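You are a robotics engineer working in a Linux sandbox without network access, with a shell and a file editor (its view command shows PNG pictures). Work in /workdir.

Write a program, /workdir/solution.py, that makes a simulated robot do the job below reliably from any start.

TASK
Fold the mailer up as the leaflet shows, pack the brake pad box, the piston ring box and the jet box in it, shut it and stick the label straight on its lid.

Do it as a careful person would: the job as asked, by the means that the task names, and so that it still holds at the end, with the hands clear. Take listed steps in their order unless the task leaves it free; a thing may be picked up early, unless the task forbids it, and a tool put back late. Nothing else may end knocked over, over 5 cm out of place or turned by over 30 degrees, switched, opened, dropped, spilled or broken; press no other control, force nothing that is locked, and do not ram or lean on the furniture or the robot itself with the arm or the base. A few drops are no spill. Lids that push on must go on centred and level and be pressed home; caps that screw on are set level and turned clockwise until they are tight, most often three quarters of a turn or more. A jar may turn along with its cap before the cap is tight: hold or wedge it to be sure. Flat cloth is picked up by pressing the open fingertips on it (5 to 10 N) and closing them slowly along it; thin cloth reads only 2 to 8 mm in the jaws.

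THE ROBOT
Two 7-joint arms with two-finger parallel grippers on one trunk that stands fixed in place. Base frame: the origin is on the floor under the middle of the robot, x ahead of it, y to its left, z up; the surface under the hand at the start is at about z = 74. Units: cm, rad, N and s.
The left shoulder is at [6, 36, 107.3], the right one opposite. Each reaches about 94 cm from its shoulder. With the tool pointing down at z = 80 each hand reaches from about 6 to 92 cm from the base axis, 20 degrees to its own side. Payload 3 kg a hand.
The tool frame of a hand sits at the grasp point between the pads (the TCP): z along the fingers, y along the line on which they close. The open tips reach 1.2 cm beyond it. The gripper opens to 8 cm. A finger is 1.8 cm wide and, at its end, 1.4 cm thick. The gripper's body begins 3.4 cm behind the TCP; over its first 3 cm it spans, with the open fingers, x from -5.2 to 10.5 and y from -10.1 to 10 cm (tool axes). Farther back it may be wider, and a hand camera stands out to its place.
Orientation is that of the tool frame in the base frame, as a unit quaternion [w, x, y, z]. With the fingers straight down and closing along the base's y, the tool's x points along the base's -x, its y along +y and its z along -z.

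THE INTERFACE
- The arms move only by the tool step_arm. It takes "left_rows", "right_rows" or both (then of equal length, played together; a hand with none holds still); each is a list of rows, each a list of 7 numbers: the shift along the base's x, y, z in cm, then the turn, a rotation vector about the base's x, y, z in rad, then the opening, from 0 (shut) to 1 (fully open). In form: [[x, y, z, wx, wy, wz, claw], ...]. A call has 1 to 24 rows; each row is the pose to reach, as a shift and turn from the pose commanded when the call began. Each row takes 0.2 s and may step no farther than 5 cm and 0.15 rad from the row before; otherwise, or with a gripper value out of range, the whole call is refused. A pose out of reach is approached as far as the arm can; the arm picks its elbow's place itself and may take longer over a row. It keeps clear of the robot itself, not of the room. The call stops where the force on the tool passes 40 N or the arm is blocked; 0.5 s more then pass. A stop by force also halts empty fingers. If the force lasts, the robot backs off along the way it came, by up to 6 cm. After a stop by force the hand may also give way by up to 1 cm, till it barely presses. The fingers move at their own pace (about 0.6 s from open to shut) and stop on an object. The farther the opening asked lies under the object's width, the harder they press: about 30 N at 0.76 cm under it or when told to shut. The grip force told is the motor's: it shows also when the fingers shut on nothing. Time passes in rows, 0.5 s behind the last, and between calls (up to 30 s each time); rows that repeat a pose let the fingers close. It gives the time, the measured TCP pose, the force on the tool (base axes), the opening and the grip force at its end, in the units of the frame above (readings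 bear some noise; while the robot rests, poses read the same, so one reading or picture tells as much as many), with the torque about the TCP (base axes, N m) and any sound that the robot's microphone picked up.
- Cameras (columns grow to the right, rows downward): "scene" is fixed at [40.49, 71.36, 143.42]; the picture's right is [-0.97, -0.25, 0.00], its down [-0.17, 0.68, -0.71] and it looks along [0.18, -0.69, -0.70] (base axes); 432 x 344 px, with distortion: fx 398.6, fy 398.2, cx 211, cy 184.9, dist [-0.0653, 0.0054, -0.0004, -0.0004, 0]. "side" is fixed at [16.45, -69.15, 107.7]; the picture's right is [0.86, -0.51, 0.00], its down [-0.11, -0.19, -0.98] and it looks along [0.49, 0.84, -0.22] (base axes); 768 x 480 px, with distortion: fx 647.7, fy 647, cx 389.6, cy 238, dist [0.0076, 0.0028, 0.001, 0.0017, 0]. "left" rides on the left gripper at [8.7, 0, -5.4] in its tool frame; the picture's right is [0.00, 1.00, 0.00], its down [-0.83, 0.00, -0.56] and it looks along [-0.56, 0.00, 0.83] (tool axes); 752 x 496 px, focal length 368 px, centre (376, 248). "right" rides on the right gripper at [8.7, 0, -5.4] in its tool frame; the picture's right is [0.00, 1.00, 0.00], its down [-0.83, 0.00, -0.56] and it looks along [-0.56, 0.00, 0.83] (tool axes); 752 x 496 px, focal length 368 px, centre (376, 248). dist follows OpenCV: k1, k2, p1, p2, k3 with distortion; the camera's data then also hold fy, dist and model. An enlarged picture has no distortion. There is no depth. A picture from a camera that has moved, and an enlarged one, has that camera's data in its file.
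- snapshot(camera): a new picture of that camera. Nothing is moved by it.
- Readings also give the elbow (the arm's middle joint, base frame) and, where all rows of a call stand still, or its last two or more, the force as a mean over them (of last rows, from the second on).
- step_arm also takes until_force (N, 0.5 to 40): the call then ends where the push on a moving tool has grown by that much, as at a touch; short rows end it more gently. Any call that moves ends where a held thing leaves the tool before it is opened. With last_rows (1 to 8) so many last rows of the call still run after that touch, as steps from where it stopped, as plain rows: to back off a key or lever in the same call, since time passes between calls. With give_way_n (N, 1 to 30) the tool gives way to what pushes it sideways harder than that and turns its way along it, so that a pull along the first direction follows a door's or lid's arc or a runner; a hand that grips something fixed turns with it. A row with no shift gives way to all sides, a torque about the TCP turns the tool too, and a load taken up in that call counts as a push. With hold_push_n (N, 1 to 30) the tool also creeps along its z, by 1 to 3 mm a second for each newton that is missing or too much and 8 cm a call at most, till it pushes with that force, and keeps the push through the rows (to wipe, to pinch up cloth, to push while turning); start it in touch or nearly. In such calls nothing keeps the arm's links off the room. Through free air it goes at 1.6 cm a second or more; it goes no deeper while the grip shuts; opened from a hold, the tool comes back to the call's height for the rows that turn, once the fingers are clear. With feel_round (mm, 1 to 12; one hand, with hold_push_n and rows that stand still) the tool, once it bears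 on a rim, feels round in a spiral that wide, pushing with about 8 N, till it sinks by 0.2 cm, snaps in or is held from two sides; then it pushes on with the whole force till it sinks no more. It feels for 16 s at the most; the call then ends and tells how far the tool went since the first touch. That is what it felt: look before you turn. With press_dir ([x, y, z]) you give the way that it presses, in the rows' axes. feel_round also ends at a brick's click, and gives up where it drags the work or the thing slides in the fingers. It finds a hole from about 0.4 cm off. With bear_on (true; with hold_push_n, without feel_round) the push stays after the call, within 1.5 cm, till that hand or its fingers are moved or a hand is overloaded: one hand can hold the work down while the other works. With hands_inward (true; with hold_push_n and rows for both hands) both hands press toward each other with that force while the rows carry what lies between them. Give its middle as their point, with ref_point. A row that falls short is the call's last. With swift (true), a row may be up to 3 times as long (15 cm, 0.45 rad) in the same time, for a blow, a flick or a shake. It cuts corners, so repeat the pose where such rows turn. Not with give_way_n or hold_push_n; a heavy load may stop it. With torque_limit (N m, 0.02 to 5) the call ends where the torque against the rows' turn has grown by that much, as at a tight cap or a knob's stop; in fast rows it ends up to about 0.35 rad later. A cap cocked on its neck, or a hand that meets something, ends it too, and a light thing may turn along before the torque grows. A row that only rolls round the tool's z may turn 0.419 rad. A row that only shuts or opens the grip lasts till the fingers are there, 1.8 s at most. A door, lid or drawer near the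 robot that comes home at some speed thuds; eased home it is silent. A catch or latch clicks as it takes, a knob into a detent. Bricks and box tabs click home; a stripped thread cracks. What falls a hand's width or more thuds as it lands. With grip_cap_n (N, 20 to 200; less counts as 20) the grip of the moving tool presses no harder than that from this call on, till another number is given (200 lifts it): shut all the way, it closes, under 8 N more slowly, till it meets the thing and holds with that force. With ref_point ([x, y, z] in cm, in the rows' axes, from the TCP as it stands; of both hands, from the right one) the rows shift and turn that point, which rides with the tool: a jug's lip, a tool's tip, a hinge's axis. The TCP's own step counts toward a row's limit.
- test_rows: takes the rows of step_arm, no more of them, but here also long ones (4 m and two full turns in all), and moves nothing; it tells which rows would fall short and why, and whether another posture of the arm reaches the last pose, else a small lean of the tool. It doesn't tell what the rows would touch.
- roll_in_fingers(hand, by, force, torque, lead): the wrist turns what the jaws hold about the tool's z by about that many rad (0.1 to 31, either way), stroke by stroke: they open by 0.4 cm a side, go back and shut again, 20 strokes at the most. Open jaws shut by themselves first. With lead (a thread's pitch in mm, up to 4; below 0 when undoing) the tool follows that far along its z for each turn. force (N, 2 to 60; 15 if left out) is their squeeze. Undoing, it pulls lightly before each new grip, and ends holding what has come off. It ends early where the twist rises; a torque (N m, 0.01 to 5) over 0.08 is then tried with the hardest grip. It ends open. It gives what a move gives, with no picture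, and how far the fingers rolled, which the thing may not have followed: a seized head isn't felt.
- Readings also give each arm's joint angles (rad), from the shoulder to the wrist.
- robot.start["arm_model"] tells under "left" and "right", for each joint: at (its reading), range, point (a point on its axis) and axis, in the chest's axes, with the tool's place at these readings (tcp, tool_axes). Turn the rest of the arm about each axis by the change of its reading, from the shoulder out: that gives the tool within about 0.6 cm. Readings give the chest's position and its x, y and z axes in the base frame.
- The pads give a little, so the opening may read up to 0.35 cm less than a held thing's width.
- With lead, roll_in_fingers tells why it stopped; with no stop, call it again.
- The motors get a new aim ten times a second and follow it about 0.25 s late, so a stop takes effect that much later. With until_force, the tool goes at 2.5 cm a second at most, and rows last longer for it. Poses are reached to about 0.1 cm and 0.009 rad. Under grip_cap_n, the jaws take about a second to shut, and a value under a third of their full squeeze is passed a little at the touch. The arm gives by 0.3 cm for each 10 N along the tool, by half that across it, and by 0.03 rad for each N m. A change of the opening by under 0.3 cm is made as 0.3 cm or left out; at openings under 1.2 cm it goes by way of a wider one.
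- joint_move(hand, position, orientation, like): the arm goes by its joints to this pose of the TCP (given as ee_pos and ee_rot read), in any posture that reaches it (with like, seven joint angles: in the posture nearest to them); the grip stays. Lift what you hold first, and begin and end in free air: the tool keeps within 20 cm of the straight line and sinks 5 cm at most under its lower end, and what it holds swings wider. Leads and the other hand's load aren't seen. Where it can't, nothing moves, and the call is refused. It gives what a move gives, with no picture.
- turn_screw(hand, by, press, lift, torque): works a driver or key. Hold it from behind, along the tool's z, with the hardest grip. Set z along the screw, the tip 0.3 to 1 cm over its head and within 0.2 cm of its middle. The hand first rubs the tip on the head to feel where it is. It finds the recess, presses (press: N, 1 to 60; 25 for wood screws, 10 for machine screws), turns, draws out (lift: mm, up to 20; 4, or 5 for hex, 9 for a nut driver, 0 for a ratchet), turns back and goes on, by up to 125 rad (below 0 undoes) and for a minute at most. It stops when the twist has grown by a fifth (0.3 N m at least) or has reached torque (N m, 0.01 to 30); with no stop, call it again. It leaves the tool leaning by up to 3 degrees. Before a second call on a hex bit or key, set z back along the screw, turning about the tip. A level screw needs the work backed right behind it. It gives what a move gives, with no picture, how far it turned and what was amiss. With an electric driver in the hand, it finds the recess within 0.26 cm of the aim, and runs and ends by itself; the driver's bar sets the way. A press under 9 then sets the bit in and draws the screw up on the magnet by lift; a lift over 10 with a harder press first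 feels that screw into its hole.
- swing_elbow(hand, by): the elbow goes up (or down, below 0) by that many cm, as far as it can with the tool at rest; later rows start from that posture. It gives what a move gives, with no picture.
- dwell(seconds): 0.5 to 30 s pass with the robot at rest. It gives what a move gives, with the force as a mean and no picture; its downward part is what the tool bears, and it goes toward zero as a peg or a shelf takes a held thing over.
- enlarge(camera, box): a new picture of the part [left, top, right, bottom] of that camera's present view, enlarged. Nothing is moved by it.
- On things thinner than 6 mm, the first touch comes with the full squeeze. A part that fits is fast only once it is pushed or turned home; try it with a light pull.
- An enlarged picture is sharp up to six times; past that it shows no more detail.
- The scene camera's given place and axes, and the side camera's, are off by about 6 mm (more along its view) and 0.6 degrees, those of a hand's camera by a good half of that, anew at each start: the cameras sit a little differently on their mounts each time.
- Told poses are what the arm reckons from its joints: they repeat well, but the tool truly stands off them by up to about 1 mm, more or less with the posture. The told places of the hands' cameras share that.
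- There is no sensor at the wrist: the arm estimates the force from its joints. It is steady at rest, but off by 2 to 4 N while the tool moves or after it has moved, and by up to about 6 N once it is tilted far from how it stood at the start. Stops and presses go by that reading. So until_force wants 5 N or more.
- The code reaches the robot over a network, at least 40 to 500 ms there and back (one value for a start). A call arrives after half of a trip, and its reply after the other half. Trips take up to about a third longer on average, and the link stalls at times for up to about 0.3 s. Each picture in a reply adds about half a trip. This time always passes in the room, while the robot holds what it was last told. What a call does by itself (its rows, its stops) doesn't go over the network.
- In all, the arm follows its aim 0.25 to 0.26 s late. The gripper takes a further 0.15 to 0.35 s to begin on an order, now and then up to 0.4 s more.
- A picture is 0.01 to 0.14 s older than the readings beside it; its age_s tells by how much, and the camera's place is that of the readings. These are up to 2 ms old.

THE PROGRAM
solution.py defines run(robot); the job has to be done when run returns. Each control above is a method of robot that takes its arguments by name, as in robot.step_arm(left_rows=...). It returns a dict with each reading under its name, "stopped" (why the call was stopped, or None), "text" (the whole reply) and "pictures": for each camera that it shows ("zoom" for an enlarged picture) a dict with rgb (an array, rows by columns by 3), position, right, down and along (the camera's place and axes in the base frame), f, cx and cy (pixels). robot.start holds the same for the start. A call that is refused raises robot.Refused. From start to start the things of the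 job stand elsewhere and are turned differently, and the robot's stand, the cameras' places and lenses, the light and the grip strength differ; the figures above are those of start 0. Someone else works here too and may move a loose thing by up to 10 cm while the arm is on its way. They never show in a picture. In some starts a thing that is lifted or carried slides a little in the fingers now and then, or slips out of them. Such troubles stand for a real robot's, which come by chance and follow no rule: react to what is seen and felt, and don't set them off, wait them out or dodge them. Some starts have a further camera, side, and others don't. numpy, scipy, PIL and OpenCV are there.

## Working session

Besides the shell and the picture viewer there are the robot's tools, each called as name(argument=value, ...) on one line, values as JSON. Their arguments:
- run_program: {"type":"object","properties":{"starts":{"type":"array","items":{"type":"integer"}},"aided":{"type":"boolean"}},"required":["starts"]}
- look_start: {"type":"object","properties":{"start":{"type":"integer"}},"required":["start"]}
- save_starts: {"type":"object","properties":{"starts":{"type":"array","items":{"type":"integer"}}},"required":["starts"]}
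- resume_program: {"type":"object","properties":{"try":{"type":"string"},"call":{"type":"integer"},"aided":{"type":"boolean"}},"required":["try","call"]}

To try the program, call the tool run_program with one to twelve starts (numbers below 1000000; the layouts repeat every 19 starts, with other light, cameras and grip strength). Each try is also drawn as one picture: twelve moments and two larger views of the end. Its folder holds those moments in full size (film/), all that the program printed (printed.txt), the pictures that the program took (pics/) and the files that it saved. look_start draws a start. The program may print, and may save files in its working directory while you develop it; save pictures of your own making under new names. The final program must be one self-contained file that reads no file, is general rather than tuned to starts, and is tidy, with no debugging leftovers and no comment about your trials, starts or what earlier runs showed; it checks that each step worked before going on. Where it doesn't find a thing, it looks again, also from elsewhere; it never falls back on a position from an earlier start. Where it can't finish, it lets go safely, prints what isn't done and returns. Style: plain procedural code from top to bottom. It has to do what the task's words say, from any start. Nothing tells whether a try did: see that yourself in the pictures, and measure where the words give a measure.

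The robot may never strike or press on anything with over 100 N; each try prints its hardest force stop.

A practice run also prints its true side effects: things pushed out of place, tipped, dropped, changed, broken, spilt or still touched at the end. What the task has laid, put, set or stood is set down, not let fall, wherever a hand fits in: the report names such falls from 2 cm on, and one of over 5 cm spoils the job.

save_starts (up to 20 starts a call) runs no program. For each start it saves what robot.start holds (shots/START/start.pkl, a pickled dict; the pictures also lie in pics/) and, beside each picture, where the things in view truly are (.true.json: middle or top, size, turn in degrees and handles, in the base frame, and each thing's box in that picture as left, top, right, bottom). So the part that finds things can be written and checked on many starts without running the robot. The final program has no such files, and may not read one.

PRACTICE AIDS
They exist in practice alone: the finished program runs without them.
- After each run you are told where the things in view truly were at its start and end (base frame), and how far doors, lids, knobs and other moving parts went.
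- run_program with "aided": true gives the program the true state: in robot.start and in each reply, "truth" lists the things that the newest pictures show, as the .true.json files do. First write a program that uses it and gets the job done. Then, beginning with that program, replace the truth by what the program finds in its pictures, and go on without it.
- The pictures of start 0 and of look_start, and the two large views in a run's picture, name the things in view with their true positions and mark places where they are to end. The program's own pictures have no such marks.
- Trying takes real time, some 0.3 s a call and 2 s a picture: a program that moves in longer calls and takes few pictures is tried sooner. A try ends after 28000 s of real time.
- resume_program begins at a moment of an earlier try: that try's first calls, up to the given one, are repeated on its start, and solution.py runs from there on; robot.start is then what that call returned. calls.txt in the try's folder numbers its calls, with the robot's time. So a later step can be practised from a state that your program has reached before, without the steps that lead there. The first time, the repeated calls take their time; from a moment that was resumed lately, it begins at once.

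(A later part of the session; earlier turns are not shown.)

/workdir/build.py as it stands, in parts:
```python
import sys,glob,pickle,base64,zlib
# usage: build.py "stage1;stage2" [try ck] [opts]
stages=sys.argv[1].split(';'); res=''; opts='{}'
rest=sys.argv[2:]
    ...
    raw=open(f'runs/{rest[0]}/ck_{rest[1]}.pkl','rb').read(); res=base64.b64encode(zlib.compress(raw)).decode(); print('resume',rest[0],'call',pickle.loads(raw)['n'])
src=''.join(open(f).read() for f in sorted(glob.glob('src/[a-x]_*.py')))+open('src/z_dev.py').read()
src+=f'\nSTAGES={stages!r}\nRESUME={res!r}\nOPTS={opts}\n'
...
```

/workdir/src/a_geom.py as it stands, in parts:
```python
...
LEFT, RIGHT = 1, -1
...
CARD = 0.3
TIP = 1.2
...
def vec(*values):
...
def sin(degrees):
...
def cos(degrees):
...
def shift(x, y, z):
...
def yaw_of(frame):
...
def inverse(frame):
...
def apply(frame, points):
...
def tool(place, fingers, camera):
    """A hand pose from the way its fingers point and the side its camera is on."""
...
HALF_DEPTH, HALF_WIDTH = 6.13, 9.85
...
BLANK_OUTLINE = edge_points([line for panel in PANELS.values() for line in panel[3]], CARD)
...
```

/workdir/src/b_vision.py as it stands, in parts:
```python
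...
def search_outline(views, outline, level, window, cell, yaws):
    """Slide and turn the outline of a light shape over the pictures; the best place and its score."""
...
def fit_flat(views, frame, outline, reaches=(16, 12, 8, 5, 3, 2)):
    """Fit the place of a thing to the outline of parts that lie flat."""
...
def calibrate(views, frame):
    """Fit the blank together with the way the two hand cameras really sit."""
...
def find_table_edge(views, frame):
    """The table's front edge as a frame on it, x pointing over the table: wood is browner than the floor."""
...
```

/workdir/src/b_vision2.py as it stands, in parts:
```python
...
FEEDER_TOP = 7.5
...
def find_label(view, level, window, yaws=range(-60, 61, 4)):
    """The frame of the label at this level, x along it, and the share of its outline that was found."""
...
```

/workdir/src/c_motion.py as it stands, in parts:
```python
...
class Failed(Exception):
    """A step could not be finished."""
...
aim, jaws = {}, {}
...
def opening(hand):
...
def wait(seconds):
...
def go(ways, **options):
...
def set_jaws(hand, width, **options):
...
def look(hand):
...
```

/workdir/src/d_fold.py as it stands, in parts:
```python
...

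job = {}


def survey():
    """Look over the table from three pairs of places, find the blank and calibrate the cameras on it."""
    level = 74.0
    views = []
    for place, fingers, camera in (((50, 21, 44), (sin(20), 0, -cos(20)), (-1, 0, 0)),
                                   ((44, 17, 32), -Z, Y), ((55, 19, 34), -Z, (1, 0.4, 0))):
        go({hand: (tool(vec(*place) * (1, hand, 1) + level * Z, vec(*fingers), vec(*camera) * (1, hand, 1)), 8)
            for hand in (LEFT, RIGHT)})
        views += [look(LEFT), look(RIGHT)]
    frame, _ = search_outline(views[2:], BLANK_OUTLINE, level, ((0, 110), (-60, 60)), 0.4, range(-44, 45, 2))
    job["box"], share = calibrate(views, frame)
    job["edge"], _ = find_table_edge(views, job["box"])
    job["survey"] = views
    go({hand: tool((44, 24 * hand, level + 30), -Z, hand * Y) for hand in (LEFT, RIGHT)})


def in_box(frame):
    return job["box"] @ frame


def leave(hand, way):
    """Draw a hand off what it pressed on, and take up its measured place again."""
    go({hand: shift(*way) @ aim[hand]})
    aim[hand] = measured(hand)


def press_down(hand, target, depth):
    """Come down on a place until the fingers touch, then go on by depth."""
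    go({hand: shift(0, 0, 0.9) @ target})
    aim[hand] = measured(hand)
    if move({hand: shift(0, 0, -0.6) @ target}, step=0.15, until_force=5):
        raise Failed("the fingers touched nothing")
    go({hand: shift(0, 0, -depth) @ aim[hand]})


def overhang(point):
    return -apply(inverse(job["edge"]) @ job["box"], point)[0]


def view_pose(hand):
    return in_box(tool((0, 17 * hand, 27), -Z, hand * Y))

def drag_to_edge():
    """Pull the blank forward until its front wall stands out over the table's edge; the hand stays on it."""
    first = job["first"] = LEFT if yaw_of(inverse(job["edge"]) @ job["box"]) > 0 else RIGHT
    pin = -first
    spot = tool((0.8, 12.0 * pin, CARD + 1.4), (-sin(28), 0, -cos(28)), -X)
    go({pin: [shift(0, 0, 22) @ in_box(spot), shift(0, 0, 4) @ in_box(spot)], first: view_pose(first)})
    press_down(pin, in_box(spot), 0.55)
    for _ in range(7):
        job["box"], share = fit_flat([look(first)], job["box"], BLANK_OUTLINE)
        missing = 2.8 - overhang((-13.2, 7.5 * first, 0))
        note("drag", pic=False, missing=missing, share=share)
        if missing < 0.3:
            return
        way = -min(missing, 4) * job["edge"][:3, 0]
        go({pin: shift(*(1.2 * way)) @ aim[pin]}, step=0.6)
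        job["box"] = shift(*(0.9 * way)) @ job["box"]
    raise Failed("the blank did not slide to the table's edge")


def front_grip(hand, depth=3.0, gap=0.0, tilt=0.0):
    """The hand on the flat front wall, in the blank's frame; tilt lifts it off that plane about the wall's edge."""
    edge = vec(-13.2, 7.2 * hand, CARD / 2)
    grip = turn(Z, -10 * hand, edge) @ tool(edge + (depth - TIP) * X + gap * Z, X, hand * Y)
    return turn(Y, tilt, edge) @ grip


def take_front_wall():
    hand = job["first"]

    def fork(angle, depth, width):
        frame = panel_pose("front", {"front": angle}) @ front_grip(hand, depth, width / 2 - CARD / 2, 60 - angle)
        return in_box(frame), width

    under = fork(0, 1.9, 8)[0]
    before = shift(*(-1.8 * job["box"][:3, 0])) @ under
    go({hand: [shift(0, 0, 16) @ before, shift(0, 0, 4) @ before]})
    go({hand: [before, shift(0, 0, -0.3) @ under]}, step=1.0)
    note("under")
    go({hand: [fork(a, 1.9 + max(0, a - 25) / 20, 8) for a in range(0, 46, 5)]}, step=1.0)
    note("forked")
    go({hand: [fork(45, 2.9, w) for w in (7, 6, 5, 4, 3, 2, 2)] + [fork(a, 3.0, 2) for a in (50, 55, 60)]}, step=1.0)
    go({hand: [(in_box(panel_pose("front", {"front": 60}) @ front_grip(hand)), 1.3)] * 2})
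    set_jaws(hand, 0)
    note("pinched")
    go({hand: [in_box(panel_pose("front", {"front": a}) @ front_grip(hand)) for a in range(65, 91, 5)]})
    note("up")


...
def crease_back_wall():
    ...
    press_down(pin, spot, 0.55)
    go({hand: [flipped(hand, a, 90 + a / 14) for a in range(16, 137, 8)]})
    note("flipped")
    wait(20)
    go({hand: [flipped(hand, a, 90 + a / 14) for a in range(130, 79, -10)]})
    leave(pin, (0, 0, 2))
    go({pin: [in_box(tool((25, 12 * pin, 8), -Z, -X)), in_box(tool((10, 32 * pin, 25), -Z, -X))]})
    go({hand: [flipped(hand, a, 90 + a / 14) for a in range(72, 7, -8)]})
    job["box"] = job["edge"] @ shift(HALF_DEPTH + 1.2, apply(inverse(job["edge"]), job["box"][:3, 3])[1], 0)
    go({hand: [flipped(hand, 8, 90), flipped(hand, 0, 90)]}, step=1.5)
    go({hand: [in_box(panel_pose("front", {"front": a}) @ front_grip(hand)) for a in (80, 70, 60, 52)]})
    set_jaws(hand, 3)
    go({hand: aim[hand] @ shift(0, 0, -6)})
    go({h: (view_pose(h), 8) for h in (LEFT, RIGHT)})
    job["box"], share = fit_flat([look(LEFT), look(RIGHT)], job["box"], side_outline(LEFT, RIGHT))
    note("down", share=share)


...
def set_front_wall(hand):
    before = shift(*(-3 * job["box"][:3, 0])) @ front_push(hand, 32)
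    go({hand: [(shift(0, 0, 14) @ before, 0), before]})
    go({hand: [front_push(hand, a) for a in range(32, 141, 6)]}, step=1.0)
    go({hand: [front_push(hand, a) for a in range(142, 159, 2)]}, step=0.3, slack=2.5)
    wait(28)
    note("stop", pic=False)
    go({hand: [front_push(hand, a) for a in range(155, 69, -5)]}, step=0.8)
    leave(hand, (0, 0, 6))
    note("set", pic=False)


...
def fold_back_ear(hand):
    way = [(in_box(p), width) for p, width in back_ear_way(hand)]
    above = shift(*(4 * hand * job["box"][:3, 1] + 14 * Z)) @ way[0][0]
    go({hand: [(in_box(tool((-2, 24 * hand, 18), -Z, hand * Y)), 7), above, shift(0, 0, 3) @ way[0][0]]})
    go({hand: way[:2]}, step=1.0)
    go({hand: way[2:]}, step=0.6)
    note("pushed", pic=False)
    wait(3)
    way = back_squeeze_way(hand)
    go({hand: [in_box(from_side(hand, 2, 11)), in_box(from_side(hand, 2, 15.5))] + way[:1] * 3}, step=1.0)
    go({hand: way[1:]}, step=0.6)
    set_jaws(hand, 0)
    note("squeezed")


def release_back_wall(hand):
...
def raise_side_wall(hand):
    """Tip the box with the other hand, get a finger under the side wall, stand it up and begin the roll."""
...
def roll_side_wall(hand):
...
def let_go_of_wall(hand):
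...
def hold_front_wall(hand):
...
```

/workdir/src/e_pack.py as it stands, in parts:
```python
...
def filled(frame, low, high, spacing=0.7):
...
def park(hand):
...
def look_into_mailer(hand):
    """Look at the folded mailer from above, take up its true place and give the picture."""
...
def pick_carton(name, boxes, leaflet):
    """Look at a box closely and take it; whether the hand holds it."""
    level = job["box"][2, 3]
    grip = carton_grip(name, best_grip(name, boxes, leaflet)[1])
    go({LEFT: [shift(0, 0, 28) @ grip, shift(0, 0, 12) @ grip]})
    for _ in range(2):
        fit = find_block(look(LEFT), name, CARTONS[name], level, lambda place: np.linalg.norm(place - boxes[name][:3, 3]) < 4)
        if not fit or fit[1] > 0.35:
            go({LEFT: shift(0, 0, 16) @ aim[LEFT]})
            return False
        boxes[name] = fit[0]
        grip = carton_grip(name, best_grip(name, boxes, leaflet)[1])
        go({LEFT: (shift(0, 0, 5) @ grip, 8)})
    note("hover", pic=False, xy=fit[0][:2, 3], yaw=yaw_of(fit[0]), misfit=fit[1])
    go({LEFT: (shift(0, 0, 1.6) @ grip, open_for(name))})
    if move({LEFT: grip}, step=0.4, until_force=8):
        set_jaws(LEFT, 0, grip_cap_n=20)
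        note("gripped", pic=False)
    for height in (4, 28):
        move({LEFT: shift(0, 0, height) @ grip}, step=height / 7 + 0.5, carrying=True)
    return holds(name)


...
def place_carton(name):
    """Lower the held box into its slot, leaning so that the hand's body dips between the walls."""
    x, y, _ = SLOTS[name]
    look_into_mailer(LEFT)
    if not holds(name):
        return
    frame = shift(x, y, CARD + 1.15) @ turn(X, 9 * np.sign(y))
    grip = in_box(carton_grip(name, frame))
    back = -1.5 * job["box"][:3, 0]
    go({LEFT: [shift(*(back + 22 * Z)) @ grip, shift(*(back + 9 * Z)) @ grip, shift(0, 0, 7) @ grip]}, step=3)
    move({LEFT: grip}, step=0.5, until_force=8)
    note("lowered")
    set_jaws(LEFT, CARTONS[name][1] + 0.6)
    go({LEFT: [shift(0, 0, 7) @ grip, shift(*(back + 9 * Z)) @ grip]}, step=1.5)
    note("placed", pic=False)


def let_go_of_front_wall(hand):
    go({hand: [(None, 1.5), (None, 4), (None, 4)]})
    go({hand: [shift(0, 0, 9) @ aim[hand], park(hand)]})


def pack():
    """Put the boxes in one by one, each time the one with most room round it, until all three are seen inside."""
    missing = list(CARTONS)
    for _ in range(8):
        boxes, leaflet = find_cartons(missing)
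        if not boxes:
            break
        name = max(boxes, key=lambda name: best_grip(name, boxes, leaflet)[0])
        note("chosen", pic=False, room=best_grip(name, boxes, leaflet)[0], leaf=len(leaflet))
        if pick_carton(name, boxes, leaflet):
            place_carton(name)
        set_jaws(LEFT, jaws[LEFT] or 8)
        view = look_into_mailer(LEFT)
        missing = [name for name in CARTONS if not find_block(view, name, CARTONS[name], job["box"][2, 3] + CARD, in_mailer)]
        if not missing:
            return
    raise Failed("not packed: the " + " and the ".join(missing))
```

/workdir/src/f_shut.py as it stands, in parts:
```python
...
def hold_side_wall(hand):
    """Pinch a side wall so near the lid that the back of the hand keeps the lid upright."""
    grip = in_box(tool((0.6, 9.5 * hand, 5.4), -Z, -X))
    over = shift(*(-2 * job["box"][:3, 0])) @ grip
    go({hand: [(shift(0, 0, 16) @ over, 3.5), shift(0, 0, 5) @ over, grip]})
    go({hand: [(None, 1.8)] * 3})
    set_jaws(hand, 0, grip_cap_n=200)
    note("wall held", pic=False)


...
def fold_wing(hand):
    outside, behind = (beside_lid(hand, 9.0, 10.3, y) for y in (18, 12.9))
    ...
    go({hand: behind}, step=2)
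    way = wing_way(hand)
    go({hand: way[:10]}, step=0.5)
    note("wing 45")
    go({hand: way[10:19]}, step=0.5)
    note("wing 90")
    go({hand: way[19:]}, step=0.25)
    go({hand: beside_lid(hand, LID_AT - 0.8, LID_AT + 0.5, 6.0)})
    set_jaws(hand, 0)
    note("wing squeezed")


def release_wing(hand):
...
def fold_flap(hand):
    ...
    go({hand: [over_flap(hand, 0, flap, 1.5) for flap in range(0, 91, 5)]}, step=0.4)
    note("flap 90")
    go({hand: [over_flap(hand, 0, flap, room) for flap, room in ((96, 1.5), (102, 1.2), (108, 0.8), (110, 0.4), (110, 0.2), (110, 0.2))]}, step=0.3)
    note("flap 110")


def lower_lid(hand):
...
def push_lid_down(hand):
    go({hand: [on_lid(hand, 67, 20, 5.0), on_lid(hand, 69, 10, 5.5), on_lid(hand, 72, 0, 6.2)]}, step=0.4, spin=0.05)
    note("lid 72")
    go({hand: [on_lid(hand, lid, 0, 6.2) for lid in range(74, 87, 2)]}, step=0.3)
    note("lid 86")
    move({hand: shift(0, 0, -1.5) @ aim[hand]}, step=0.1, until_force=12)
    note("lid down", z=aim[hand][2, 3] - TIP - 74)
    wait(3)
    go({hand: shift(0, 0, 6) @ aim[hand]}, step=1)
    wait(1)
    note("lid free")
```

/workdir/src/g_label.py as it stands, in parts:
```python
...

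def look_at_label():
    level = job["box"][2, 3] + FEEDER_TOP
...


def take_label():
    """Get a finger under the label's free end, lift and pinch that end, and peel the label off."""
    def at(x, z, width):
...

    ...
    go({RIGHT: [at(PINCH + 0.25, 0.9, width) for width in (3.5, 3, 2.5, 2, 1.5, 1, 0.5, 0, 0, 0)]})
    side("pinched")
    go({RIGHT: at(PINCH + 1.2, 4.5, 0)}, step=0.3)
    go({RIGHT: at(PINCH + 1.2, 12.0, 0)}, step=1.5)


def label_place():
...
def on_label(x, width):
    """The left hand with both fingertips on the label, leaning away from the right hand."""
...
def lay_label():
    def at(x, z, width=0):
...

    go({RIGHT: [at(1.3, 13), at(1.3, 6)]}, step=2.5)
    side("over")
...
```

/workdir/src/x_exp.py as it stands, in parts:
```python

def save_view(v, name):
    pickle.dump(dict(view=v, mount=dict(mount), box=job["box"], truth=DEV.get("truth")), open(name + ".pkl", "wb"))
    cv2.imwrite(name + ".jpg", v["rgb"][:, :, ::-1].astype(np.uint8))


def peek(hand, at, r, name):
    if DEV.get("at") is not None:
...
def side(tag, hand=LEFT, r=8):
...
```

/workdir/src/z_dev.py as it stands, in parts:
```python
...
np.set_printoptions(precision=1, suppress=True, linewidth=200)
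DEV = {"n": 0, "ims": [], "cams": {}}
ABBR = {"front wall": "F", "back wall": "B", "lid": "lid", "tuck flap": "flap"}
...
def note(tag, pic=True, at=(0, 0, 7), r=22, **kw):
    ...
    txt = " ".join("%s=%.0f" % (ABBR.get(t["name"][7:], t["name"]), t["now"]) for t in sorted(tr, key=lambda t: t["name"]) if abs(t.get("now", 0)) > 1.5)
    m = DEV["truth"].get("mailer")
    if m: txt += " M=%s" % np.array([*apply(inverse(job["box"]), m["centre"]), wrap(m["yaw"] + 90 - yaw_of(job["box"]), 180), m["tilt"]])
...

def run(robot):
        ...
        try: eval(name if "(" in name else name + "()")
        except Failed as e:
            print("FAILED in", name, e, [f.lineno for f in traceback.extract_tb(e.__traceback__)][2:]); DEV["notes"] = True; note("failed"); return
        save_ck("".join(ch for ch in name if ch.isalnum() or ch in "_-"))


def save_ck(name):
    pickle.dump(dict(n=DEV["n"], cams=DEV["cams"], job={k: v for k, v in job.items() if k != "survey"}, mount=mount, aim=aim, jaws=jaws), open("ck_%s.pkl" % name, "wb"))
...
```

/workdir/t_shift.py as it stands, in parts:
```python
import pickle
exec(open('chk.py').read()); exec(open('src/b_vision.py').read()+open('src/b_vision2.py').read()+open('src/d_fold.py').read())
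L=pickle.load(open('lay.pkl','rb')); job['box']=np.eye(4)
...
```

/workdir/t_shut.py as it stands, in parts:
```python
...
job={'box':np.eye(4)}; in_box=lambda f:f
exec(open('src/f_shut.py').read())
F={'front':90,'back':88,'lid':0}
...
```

```bash
cd /workdir && python3 - <<'E'
s=open('src/d_fold.py').read()
a=s.index('def survey'); b=s.index('def in_box')
s=s[:a]+'''def survey():
    """Look over the table from three pairs of places, find the blank and calibrate the cameras on it."""
    for ahead, aside in ((0, 0), (-8, 0), (6, 8), (6, -8)):
        views = []
        for place, fingers, camera in (((48, 21, 44), (sin(12), 0, -cos(12)), (-1, 0, 0)),
                                       ((44, 17, 32), -Z, Y), ((55, 19, 34), -Z, (1, 0.4, 0))):
            go({hand: (tool(vec(*place) * (1, hand, 1) + (ahead, aside, TABLE), vec(*fingers), vec(*camera) * (1, hand, 1)), 8)
                for hand in (LEFT, RIGHT)})
            views += [look(LEFT), look(RIGHT)]
        frame, _ = search_outline(views[2:], BLANK_OUTLINE, TABLE, ((0, 110), (-60, 60)), 0.4, range(-44, 45, 2))
        job["box"], share = calibrate(views, frame)
        job["edge"], contrast = find_table_edge(views, job["box"])
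        note("survey", pic=False, share=share, contrast=contrast, edge=job["edge"][0, 3])
        go({hand: tool((44, 24 * hand, TABLE + 30), -Z, hand * Y) for hand in (LEFT, RIGHT)})
        if share > 0.55:
            return
    raise Failed("the blank was not found")


def locate_label():
    """Find the label on its feeder from high up, and make sure of it from close above."""
    level, edge = TABLE + FEEDER_TOP, job["edge"][0, 3]
    for x, y in ((20, -26), (20, -40), (8, -30), (30, -18)):
        go({RIGHT: (tool((edge + x, job["box"][1, 3] + y, TABLE + 40), -Z, -X), 8)})
        frame, _ = find_label(look(RIGHT), level, ((edge + 8, edge + 48), (-62, job["box"][1, 3])))
        go({RIGHT: frame @ tool((-4, 0, 18), -Z, -X)})
        job["label"], share = find_label(look(RIGHT), level, [(middle - 14, middle + 14) for middle in frame[:2, 3]])
        note("label", pic=False, xy=job["label"][:2, 3], yaw=yaw_of(job["label"]), share=share)
        if share > 0.75:
            return
    raise Failed("the label was not found")


def folding_place():
    """Where to fold: at the table's edge, and so far left that the right hand has room in front of the feeder."""
    feeder = np.vstack([filled(job["label"], (-1.85, -6, 0), (9.95, 6, 0)), filled(job["label"], (-4.25, -3, 0), (0, 3, 0))])
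    for left in np.arange(0, 8.6, 0.5):
        place = job["edge"] @ shift(HALF_DEPTH + 1.2, apply(inverse(job["edge"]), job["box"][:3, 3])[1] + left, 0)
        x, y, _ = apply(inverse(place), feeder).T
        if np.hypot((x - 16.7).clip(0), (np.abs(y + 19) - 8).clip(0)).min() > 1.8:
            break
    job["aside"] = left
    return place


'''+s[b:]
s=s.replace('job = {}\n','TABLE = 74.0\njob = {}\n')
s=s.replace('''    job["box"] = job["edge"] @ shift(HALF_DEPTH + 1.2, apply(inverse(job["edge"]), job["box"][:3, 3])[1], 0)
''','''    job["box"] = folding_place()
''')
s=s.replace('note("down", share=share)','note("down", share=share, aside=job["aside"])')
a=s.index('def drag_to_edge'); b=s.index('def front_grip')
s=s[:a]+'''def refind_blank(hand):
    """Look at the flat blank again and take up its true place; how far that is from where it was thought to lie."""
    before, view = job["box"], look(hand)
    job["box"], share = fit_flat([view], before, BLANK_OUTLINE)
    if share < 0.5:
        window = [(middle - 48, middle + 48) for middle in before[:2, 3]]
        frame, _ = search_outline([view], BLANK_OUTLINE, TABLE, window, 0.4, range(-44, 45, 2))
        job["box"], share = max((job["box"], share), fit_flat([view], frame, BLANK_OUTLINE), key=lambda fit: fit[1])
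    note("blank", pic=False, share=share)
    return np.linalg.norm(job["box"][:3, 3] - before[:3, 3])


def drag_to_edge():
    """Pull the blank forward until its front wall stands out over the table's edge; the hand stays on it."""
    first = job["first"] = LEFT if yaw_of(inverse(job["edge"]) @ job["box"]) > 0 else RIGHT
    pin = -first
    spot = tool((0.8, 12.0 * pin, CARD + 1.4), (-sin(28), 0, -cos(28)), -X)
    go({pin: shift(0, 0, 22) @ in_box(spot), first: view_pose(first)})
    for _ in range(3):
        go({pin: shift(0, 0, 3) @ in_box(spot), first: view_pose(first)})
        if refind_blank(first) < 0.8:
            break
    press_down(pin, in_box(spot), 0.55)
    for _ in range(8):
        refind_blank(first)
        missing = 2.8 - overhang((-13.2, 7.5 * first, 0))
        if missing < 0.3:
            return
        way = -min(missing, 4) * job["edge"][:3, 0]
        go({pin: shift(*(1.2 * way)) @ aim[pin]}, step=0.6)
        job["box"] = shift(*(0.9 * way)) @ job["box"]
    raise Failed("the blank did not slide to the table's edge")


'''+s[b:]
s=s.replace('''    set_jaws(hand, 0)
    note("pinched")
''','''    pinch(hand, 1, "the front wall")
''')
s=s.replace('''    set_jaws(hand, 0)
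    note("ear squeezed", pic=False)
''','''    pinch(hand, 2, "a front ear")
''')
s=s.replace('''    set_jaws(hand, 0)
    note("squeezed")
''','''    pinch(hand, 2, "a back ear")
''')
s=s.replace('''    set_jaws(hand, 0)
    note("held")
''','''    pinch(hand, 1, "the front wall")
''')
s=s.replace('''def overhang(point)''','''def pinch(hand, layers, what):
    """Shut a hand on so many layers of card."""
    set_jaws(hand, 0, grip_cap_n=200)
    note("pinch " + what)
    if not -0.2 < opening(hand) - layers * CARD < 0.4:
        raise Failed(f"the fingers missed {what}")


def overhang(point)''')
for t in ('    note("under")\n','    note("forked")\n','    note("up")\n','    note("stop", pic=False)\n','    note("pushed", pic=False)\n'): s=s.replace(t,'')
s+='''

def let_go_of_front_wall(hand):
    """Slide the mailer back by as much as it was set aside for folding, and let go of it."""
    go({hand: shift(*(-job["aside"] * job["box"][:3, 1])) @ aim[hand]}, step=0.8)
    job["box"] = job["box"] @ shift(0, -job["aside"], 0)
    go({hand: [(None, 1.5), (None, 4), (None, 4)]})
    go({hand: [shift(0, 0, 9) @ aim[hand], park(hand)], -hand: park(-hand)})
'''
open('src/d_fold.py','w').write(s)

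s=open('src/e_pack.py').read()
a=s.index('def let_go_of_front_wall'); b=s.index('def pack()')
s=s[:a]+s[b:]
s=s.replace('''        if not missing:
            return
''','''        if not missing:
            go({LEFT: park(LEFT)})
            return
''')
for t in ('        note("gripped", pic=False)\n','    note("placed", pic=False)\n'): s=s.replace(t,'')
open('src/e_pack.py','w').write(s)

s=open('src/f_shut.py').read()
s=s.replace('''    set_jaws(hand, 0, grip_cap_n=200)
    note("wall held", pic=False)
''','''    pinch(hand, 3, "a side wall")
''').replace('''    set_jaws(hand, 0)
    note("wing squeezed")
''','''    pinch(hand, 2, "a wing")
''')
s=s.replace('''    go({hand: way[:10]}, step=0.5)
    note("wing 45")
    go({hand: way[10:19]}, step=0.5)
    note("wing 90")
''','''    go({hand: way[:19]}, step=0.5)
''')
for t in ('    note("flap 90")\n','    note("lid 72")\n','    note("lid 86")\n'): s=s.replace(t,'')
s=s.replace('''    note("lid free")
''','''    note("lid free")
    go({hand: shift(0, 0, 8) @ aim[hand]})
''')
open('src/f_shut.py','w').write(s)

s=open('src/g_label.py').read()
a=s.index('def look_at_label'); b=s.index('def take_label')
s=s[:a]+s[b:]
s=s.replace('    side("pinched")\n','')
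a=s.index('    go({RIGHT: [at(1.3, 13)')
s=s[:a]+'''    go({RIGHT: [at(1.2, 13), at(1.2, 6)]}, step=2.5)
    go({RIGHT: [at(1.2, 4.0), at(0.6, 2.9), at(0.1, 1.6)]}, step=0.35)
    spot, width = on_label(3.0, 1.5)
    over = [(in_box(tool((10, 14, 22), -Z, X + Y)), width), shift(0, 0, 8) @ spot @ shift(3, 0, 0)]
    go({LEFT: over + [shift(0, 0, 2) @ spot]})
    press_down(LEFT, spot, 0.35)
    note("label pinned", at=(0, -2, 8), r=10)
    go({RIGHT: [at(0.1, 1.6, width) for width in (0.5, 1, 1.5, 2, 2, 2)]})
    go({RIGHT: at(-1.5, 1.6, 2)}, step=0.15)
    go({RIGHT: at(-4, 1.6, 2)}, step=0.4)
    leave(LEFT, (0, 0, 2))
    go({LEFT: over[::-1]})
    go({RIGHT: [at(-4, 10, 2), park(RIGHT)]})


def press_label():
    """Press the label on all over, from its far end to its near end."""
    for x in (2.9, 0, -2.9):
        for width in (0, 2.8):
            spot = label_place() @ tool((x, 0, TIP + 0.03 * x), -Z, -X)
            go({LEFT: [(shift(0, 0, 2.5 if x < 2 or width else 8) @ spot, width)] * 3})
            press_down(LEFT, spot, 0.35)
            wait(1)
            note("pressed", pic=False)
            leave(LEFT, (0, 0, 2.5))


def check_label():
    go({LEFT: (shift(0, 0, 8) @ aim[LEFT], 8)})
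    view = look_into_mailer(LEFT)
    window = [(middle - 14, middle + 14) for middle in job["box"][:2, 3]]
    frame, share = find_label(view, TABLE + 7.2, window)
    local = inverse(job["box"]) @ frame
    note("label on lid", at=(0, -2, 8), r=12, xy=local[:2, 3], yaw=yaw_of(local), share=share)
    go({LEFT: park(LEFT)})
'''
open('src/g_label.py','w').write(s)
open('src/x_exp.py','w').write('''

def save_view(v, name):
    pickle.dump(dict(view=v, mount=dict(mount), box=job["box"], truth=DEV.get("truth")), open(name + ".pkl", "wb"))
    cv2.imwrite(name + ".jpg", v["rgb"][:, :, ::-1].astype(np.uint8))
''')
s=open('build.py').read()
s=s.replace("stages=sys.argv[1].split(';');","""ALL='survey;locate_label;drag_to_edge;take_front_wall;crease_back_wall;fold_ears;raise_side_wall(RIGHT);roll_side_wall(RIGHT);let_go_of_wall(RIGHT);hold_front_wall(RIGHT);release_back_wall(LEFT);raise_side_wall(LEFT);roll_side_wall(LEFT);let_go_of_wall(LEFT);let_go_of_front_wall(RIGHT);pack;hold_side_wall(RIGHT);fold_wing(LEFT);let_go_of_wall(RIGHT) ;fold_wing(RIGHT);release_wing(LEFT);fold_flap(LEFT);release_wing(RIGHT);lower_lid(LEFT);push_lid_down(LEFT);look_into_mailer(LEFT);go({LEFT:park(LEFT)});locate_label( );take_label;lay_label;press_label;check_label'.split(';')
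def expand(t):
    if '..' not in t: return [t]
    a,b=t.split('..'); return ALL[ALL.index(a) if a else 0:ALL.index(b)+1 if b else None]
stages=[x for t in sys.argv[1].split(';') for x in expand(t)];""")
open('build.py','w').write(s)
s=open('src/z_dev.py').read()
s=s.replace('''save_ck("".join(ch for ch in name if ch.isalnum() or ch in "_-"))''','''save_ck("".join(ch for ch in name.replace(" ", "2") if ch.isalnum() or ch in "_-"))''')
# keep the reply short: details go to log.txt
s=s.replace('''DEV = {"n": 0''','''_print = print
def print(*a):
    with open("log.txt", "a") as f: _print(*a, file=f)
    if str(a[0]).startswith(("FAILED", "Not", "DONE")) or DEV.get("loud"): _print(*a)
DEV = {"n": 0''')
s=s.replace('''    m = DEV["truth"].get("mailer")''','''    txt = " ".join(w for w in txt.split() if w not in ("Li=98", "Ri=98", "Lo=90", "Ro=90", "Lt=81", "Rt=81", "Lbe=90", "Rbe=90", "Lfe=90", "Rfe=90", "F=90"))
    m = DEV["truth"].get("mailer")''')
s=s.replace('''        except Failed as e:''','''        except (Failed, robot.Refused) as e:''')
s=s.replace('''def save_ck''','''    print("DONE", DEV["n"])


def save_ck''')
open('src/z_dev.py','w').write(s)
E
python3 build.py ".."
```

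```text
(no output)
```

run_program(starts=[0,3,9,7], aided=true)

```text
start 0: the program ran to its end; ended at 826 s after 423 calls; force stops 0; side effects: none; picture: runs/049_start0/film.png
truly, at the start (base frame, cm): mailer middle [49.4, 1.0, 74.1], turned -87.0 degrees; brake pad box middle [58.8, 34.4, 74.9], turned -2.0 degrees; mailer inside top [49.8, 1.0, 74.3], turned -87.0 degrees; piston ring box middle [67.0, 32.9, 74.8], turned -112.0 degrees; jet box middle [69.6, 21.7, 74.8], turned -85.0 degrees; label middle [71.1, -24.0, 81.5], turned -107.0 degrees; label feeder middle [75.0, -25.2, 77.7], turned -107.0 degrees; mailer right back ear middle [59.6, -10.7, 74.1], turned to 0.0 degrees (shut 90.0, open 0.0); mailer right lid wing middle [69.3, -9.3, 74.1], turned to 0.0 degrees (shut 90.0, open 0.0); mailer right wall top middle [50.3, -16.3, 74.1], turned to 0.0 degrees (shut 90.0, open 0.0); mailer right outer wall middle [50.1, -12.4, 74.1], turned to 0.0 degrees (shut 90.0, open 0.0); mailer right inner wall middle [50.6, -20.1, 74.1], turned to 0.0 degrees (shut 90.0, open 0.0); mailer left inner wall middle [48.2, 22.0, 74.1], turned to 0.0 degrees (shut 90.0, open 0.0); mailer back wall middle [59.1, 1.5, 74.1], turned to -0.0 degrees (shut 90.0, open 0.0); mailer left wall top middle [48.4, 18.2, 74.1], turned to 0.0 degrees (shut 90.0, open 0.0); mailer lid middle [68.6, 2.0, 74.1], turned to -0.0 degrees (shut 90.0, open 0.0)
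truly, at the end (base frame, cm): mailer middle [43.0, 1.9, 74.1], turned -89.0 degrees; brake pad box middle [43.0, 5.6, 75.2], turned -90.0 degrees; mailer inside top [43.4, 1.9, 74.3], turned -89.0 degrees; piston ring box middle [45.3, -1.0, 75.1], turned -89.0 degrees; jet box middle [39.8, -1.0, 75.1], turned 0.0 degrees; label middle [43.3, 0.0, 81.2], turned -89.0 degrees; mailer right wall top middle [43.1, -7.6, 81.3], turned to 82.5 degrees (shut 90.0, open 0.0); mailer left wall top middle [42.8, 11.4, 81.3], turned to 81.1 degrees (shut 90.0, open 0.0); mailer right outer wall middle [43.1, -7.9, 77.7], turned to 89.7 degrees (shut 90.0, open 0.0); mailer left outer wall middle [42.8, 11.8, 77.7], turned to 89.7 degrees (shut 90.0, open 0.0); mailer right front ear middle [39.7, -7.6, 77.6], turned to 89.6 degrees (shut 90.0, open 0.0); mailer right inner wall middle [43.1, -7.2, 77.8], turned to 96.9 degrees (shut 90.0, open 0.0); washed carburettor body middle [45.6, -40.5, 78.1], turned -90.0 degrees; mailer left front ear middle [39.4, 11.4, 77.6], turned to 89.6 degrees (shut 90.0, open 0.0); mailer left inner wall middle [42.8, 11.1, 77.9], turned to 98.2 degrees (shut 90.0, open 0.0); mailer right lid wing middle [43.2, -6.2, 78.4], turned to 103.1 degrees (shut 90.0, open 0.0)
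truly, parts that move: mailer right back ear turns from 90 (shut) to 0 (open) degrees: 0 at the start, 0 to 172 on the way, 89.6 at the end; mailer right lid wing turns from 90 (shut) to 0 (open) degrees: 0 at the start, -5.4 to 172 on the way, 103.1 at the end; mailer right wall top turns from 90 (shut) to 0 (open) degrees: 0 at the start, -0.3 to 98.9 on the way, 82.5 at the end; mailer right outer wall turns from 90 (shut) to 0 (open) degrees: 0 at the start, -2.3 to 90.5 on the way, 89.7 at the end; mailer right inner wall turns from 90 (shut) to 0 (open) degrees: 0 at the start, 0 to 100.5 on the way, 96.9 at the end; mailer left inner wall turns from 90 (shut) to 0 (open) degrees: 0 at the start, 0 to 102.5 on the way, 98.2 at the end; mailer back wall turns from 90 (shut) to 0 (open) degrees: -0 at the start, -0 to 133.2 on the way, 90.7 at the end; mailer left wall top turns from 90 (shut) to 0 (open) degrees: 0 at the start, -0.3 to 98.9 on the way, 81.1 at the end
DONE 423

start 3: the program ran to its end; ended at 60 s after 51 calls; force stops 0; side effects: parcel front is still touched; parcel lid is still touched; parcel label feed is still touched; picture: runs/049_start3/film.png
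truly, at the start (base frame, cm): mailer middle [48.6, -11.9, 74.1], turned -72.0 degrees; brake pad box middle [54.6, 18.9, 74.9], turned -107.0 degrees; mailer inside top [49.0, -11.7, 74.3], turned -72.0 degrees; piston ring box middle [74.1, 15.2, 74.8], turned 80.0 degrees; jet box middle [64.2, 17.4, 74.8], turned 9.0 degrees; label middle [60.6, -40.9, 81.5], turned -61.0 degrees; mailer right outer wall middle [52.8, -24.6, 74.1], turned to 0.0 degrees (shut 90.0, open 0.0); mailer right wall top middle [54.1, -28.3, 74.2], turned to -0.0 degrees (shut 90.0, open 0.0); mailer right front ear middle [43.4, -26.5, 74.1], turned to -0.0 degrees (shut 90.0, open 0.0); mailer right inner wall middle [55.3, -31.9, 74.1], turned to -0.0 degrees (shut 90.0, open 0.0); mailer left inner wall middle [42.0, 8.2, 74.1], turned to 0.0 degrees (shut 90.0, open 0.0); mailer right back ear middle [61.6, -20.5, 74.2], turned to 0.0 degrees (shut 90.0, open 0.0); mailer left wall top middle [43.2, 4.5, 74.1], turned to 0.0 degrees (shut 90.0, open 0.0); label feeder middle [64.2, -38.9, 77.7], turned -61.0 degrees; mailer front wall middle [39.4, -14.9, 74.1], turned to 0.0 degrees (shut 90.0, open 0.0); mailer left back ear middle [53.8, 2.8, 74.2], turned to 0.0 degrees (shut 90.0, open 0.0)
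truly, at the end (base frame, cm): mailer middle [47.6, -15.7, 79.8], turned -92.0 degrees; brake pad box middle [54.6, 18.9, 74.9], turned -107.0 degrees; mailer inside top [47.9, -15.7, 79.5], turned -92.0 degrees; piston ring box middle [74.1, 15.2, 74.8], turned 80.0 degrees; jet box middle [64.2, 17.4, 74.8], turned 9.0 degrees; label middle [60.6, -40.9, 81.5], turned -61.0 degrees; mailer lid middle [63.3, -16.1, 74.2], turned to 0.7 degrees (shut 90.0, open 0.0); mailer left front ear middle [46.3, -3.4, 88.6], turned to 0.0 degrees (shut 90.0, open 0.0); mailer right lid wing middle [63.0, -27.5, 74.2], turned to 0.7 degrees (shut 90.0, open 0.0); mailer front wall middle [46.1, -15.7, 88.7], turned to 43.4 degrees (shut 90.0, open 0.0); mailer back wall middle [53.7, -15.9, 74.2], turned to 64.6 degrees (shut 90.0, open 0.0); mailer right back ear middle [53.3, -28.1, 74.2], turned to 0.9 degrees (shut 90.0, open 0.0); mailer tuck flap middle [72.4, -16.4, 74.3], turned to 1.2 degrees (shut 90.0, open 0.0); mailer left outer wall middle [47.9, -2.3, 79.8], turned to 0.0 degrees (shut 90.0, open 0.0); mailer left wall top middle [48.0, 1.5, 79.8], turned to -0.0 degrees (shut 90.0, open 0.0); mailer right outer wall middle [47.2, -29.1, 79.8], turned to 0.4 degrees (shut 90.0, open 0.0)
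truly, parts that move: mailer right outer wall turns from 90 (shut) to 0 (open) degrees: 0 at the start, 0 to 2.8 on the way, 0.4 at the end; mailer right wall top turns from 90 (shut) to 0 (open) degrees: -0 at the start, -0 to 0.1 on the way, 0.1 at the end; mailer right front ear turns from 90 (shut) to 0 (open) degrees: -0 at the start, -0.2 to 1.3 on the way, -0.2 at the end; mailer right inner wall turns from 90 (shut) to 0 (open) degrees: -0 at the start, -0 to -0 on the way, -0 at the end; mailer left inner wall turns from 90 (shut) to 0 (open) degrees: 0 at the start, 0 to 0 on the way, -0 at the end; mailer right back ear turns from 90 (shut) to 0 (open) degrees: 0 at the start, 0 to 2.6 on the way, 0.9 at the end; mailer left wall top turns from 90 (shut) to 0 (open) degrees: 0 at the start, 0 to 0 on the way, -0 at the end; mailer front wall turns from 90 (shut) to 0 (open) degrees: 0 at the start, 0 to 88.7 on the way, 43.4 at the end
FAILED in crease_back_wall a hand could not go its way [719, 543]

start 9: the program ran to its end; ended at 37 s after 29 calls; force stops 0; side effects: parcel is still touched; parcel left side is still touched; parcel left roll is still touched; picture: runs/049_start9/film.png
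truly, at the start (base frame, cm): mailer middle [36.4, 14.7, 74.1], turned -100.0 degrees; brake pad box middle [54.9, 31.3, 74.9], turned -80.0 degrees; mailer inside top [36.8, 14.7, 74.3], turned -100.0 degrees; piston ring box middle [70.5, 35.0, 74.8], turned 149.0 degrees; jet box middle [69.9, 25.4, 74.8], turned 162.0 degrees; label middle [53.0, -18.5, 81.5], turned -111.0 degrees; label feeder middle [56.7, -20.0, 77.7], turned -111.0 degrees; mailer left inner wall middle [40.1, 35.5, 74.1], turned to 0.0 degrees (shut 90.0, open 0.0); mailer leaflet middle [82.4, 7.5, 88.5], turned -91.0 degrees; mailer left wall top middle [39.4, 31.8, 74.1], turned to 0.0 degrees (shut 90.0, open 0.0); mailer right lid wing middle [53.4, 0.2, 74.1], turned to 0.0 degrees (shut 90.0, open 0.0); mailer left outer wall middle [38.8, 27.9, 74.1], turned to 0.0 degrees (shut 90.0, open 0.0); mailer left back ear middle [48.0, 25.1, 74.1], turned to 0.0 degrees (shut 90.0, open 0.0); mailer tuck flap middle [64.4, 9.8, 74.1], turned to -0.0 degrees (shut 90.0, open 0.0); mailer right back ear middle [43.7, 1.0, 74.1], turned to 0.0 degrees (shut 90.0, open 0.0); mailer left front ear middle [29.1, 28.5, 74.1], turned to -0.0 degrees (shut 90.0, open 0.0)
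truly, at the end (base frame, cm): mailer middle [36.4, 14.7, 74.1], turned -100.0 degrees; brake pad box middle [54.9, 31.3, 74.9], turned -80.0 degrees; mailer inside top [36.8, 14.7, 74.3], turned -100.0 degrees; piston ring box middle [70.5, 35.0, 74.8], turned 149.0 degrees; jet box middle [69.9, 25.4, 74.8], turned 162.0 degrees; label middle [53.0, -18.5, 81.5], turned -111.0 degrees; mailer left outer wall middle [38.8, 27.9, 74.1], turned to -0.0 degrees (shut 90.0, open 0.0); mailer left wall top middle [39.4, 31.8, 74.1], turned to 0.1 degrees (shut 90.0, open 0.0); mailer right front ear middle [24.9, 4.3, 74.2], turned to -0.0 degrees (shut 90.0, open 0.0); mailer front wall middle [26.9, 16.4, 74.2], turned to 0.0 degrees (shut 90.0, open 0.0); mailer left back ear middle [48.0, 25.1, 74.1], turned to 0.0 degrees (shut 90.0, open 0.0); mailer left inner wall middle [40.1, 35.5, 74.2], turned to -0.0 degrees (shut 90.0, open 0.0); mailer left front ear middle [29.1, 28.5, 74.1], turned to 0.0 degrees (shut 90.0, open 0.0); mailer right outer wall middle [34.1, 1.5, 74.1], turned to -0.0 degrees (shut 90.0, open 0.0); mailer back wall middle [46.0, 13.0, 74.1], turned to 0.0 degrees (shut 90.0, open 0.0); mailer right wall top middle [33.4, -2.3, 74.1], turned to 0.0 degrees (shut 90.0, open 0.0)
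truly, parts that move: mailer left inner wall turns from 90 (shut) to 0 (open) degrees: 0 at the start, 0 to 0 on the way, -0 at the end; mailer left wall top turns from 90 (shut) to 0 (open) degrees: 0 at the start, 0 to 0.1 on the way, 0.1 at the end; mailer right lid wing turns from 90 (shut) to 0 (open) degrees: 0 at the start, 0 to 0 on the way, 0 at the end; mailer left outer wall turns from 90 (shut) to 0 (open) degrees: 0 at the start, 0 to 0 on the way, -0 at the end; mailer left back ear turns from 90 (shut) to 0 (open) degrees: 0 at the start, 0 to 0 on the way, 0 at the end; mailer tuck flap turns from 90 (shut) to 0 (open) degrees: -0 at the start, -0 to -0 on the way, -0 at the end; mailer right back ear turns from 90 (shut) to 0 (open) degrees: 0 at the start, 0 to 0 on the way, 0 at the end; mailer left front ear turns from 90 (shut) to 0 (open) degrees: -0 at the start, -0 to -0 on the way, 0 at the end
FAILED in take_front_wall a hand could not go its way [691, 543]

start 7: the program ran to its end; ended at 878 s after 416 calls; force stops 0; side effects: none; picture: runs/049_start7/film.png
truly, at the start (base frame, cm): mailer middle [51.0, 3.2, 74.1], turned -100.0 degrees; brake pad box middle [71.4, 26.2, 74.9], turned 83.0 degrees; mailer inside top [51.4, 3.2, 74.3], turned -100.0 degrees; piston ring box middle [83.5, 27.6, 74.8], turned -4.0 degrees; jet box middle [71.8, 19.0, 74.8], turned -95.0 degrees; label middle [73.2, -24.6, 81.5], turned -99.0 degrees; mailer right back ear middle [58.4, -10.4, 74.1], turned to 0.0 degrees (shut 90.0, open 0.0); mailer right inner wall middle [47.5, -17.6, 74.1], turned to 0.0 degrees (shut 90.0, open 0.0); mailer right wall top middle [48.1, -13.8, 74.1], turned to 0.0 degrees (shut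 90.0, open 0.0); mailer right lid wing middle [68.1, -11.2, 74.1], turned to 0.0 degrees (shut 90.0, open 0.0); mailer right outer wall middle [48.7, -10.0, 74.1], turned to 0.0 degrees (shut 90.0, open 0.0); label feeder middle [77.2, -25.2, 77.7], turned -99.0 degrees; mailer back wall middle [60.6, 1.6, 74.1], turned to -0.0 degrees (shut 90.0, open 0.0); mailer lid middle [70.0, 0.0, 74.1], turned to -0.0 degrees (shut 90.0, open 0.0); mailer right front ear middle [39.5, -7.3, 74.1], turned to -0.0 degrees (shut 90.0, open 0.0); mailer left inner wall middle [54.5, 24.0, 74.1], turned to 0.0 degrees (shut 90.0, open 0.0)
truly, at the end (base frame, cm): mailer middle [48.0, 4.5, 74.1], turned -89.0 degrees; brake pad box middle [47.7, 8.2, 75.2], turned 93.0 degrees; mailer inside top [48.4, 4.5, 74.3], turned -89.0 degrees; piston ring box middle [49.9, 1.0, 75.1], turned -1.0 degrees; jet box middle [44.4, 1.5, 75.1], turned 180.0 degrees; label middle [49.4, 2.6, 81.9], turned -90.0 degrees; mailer right wall top middle [48.2, -5.0, 81.3], turned to 80.1 degrees (shut 90.0, open 0.0); mailer left wall top middle [47.8, 14.0, 81.3], turned to 80.6 degrees (shut 90.0, open 0.0); mailer right lid wing middle [48.1, -3.6, 79.3], turned to 103.1 degrees (shut 90.0, open 0.0); mailer left outer wall middle [47.8, 14.4, 77.7], turned to 89.7 degrees (shut 90.0, open 0.0); mailer right outer wall middle [48.2, -5.3, 77.7], turned to 89.7 degrees (shut 90.0, open 0.0); mailer left lid wing middle [47.7, 12.6, 79.3], turned to 103.1 degrees (shut 90.0, open 0.0); mailer right inner wall middle [48.2, -4.6, 77.9], turned to 99.2 degrees (shut 90.0, open 0.0); mailer left inner wall middle [47.8, 13.7, 77.9], turned to 98.8 degrees (shut 90.0, open 0.0); mailer left front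 ear middle [44.3, 14.0, 77.6], turned to 89.6 degrees (shut 90.0, open 0.0); mailer right front ear middle [44.7, -5.1, 77.6], turned to 89.6 degrees (shut 90.0, open 0.0)
truly, parts that move: mailer right back ear turns from 90 (shut) to 0 (open) degrees: 0 at the start, -0.1 to 172 on the way, 89.6 at the end; mailer right inner wall turns from 90 (shut) to 0 (open) degrees: 0 at the start, 0 to 107.9 on the way, 99.2 at the end; mailer right wall top turns from 90 (shut) to 0 (open) degrees: 0 at the start, -0.3 to 98.2 on the way, 80.1 at the end; mailer right lid wing turns from 90 (shut) to 0 (open) degrees: 0 at the start, -5.5 to 172 on the way, 103.1 at the end; mailer right outer wall turns from 90 (shut) to 0 (open) degrees: 0 at the start, -1.4 to 90.5 on the way, 89.7 at the end; mailer back wall turns from 90 (shut) to 0 (open) degrees: -0 at the start, -0.1 to 135.1 on the way, 89.9 at the end; mailer lid turns from 90 (shut) to 0 (open) degrees: -0 at the start, -7.8 to 84.4 on the way, 84.1 at the end; mailer right front ear turns from 90 (shut) to 0 (open) degrees: -0 at the start, -28.4 to 172 on the way, 89.6 at the end
DONE 416
```

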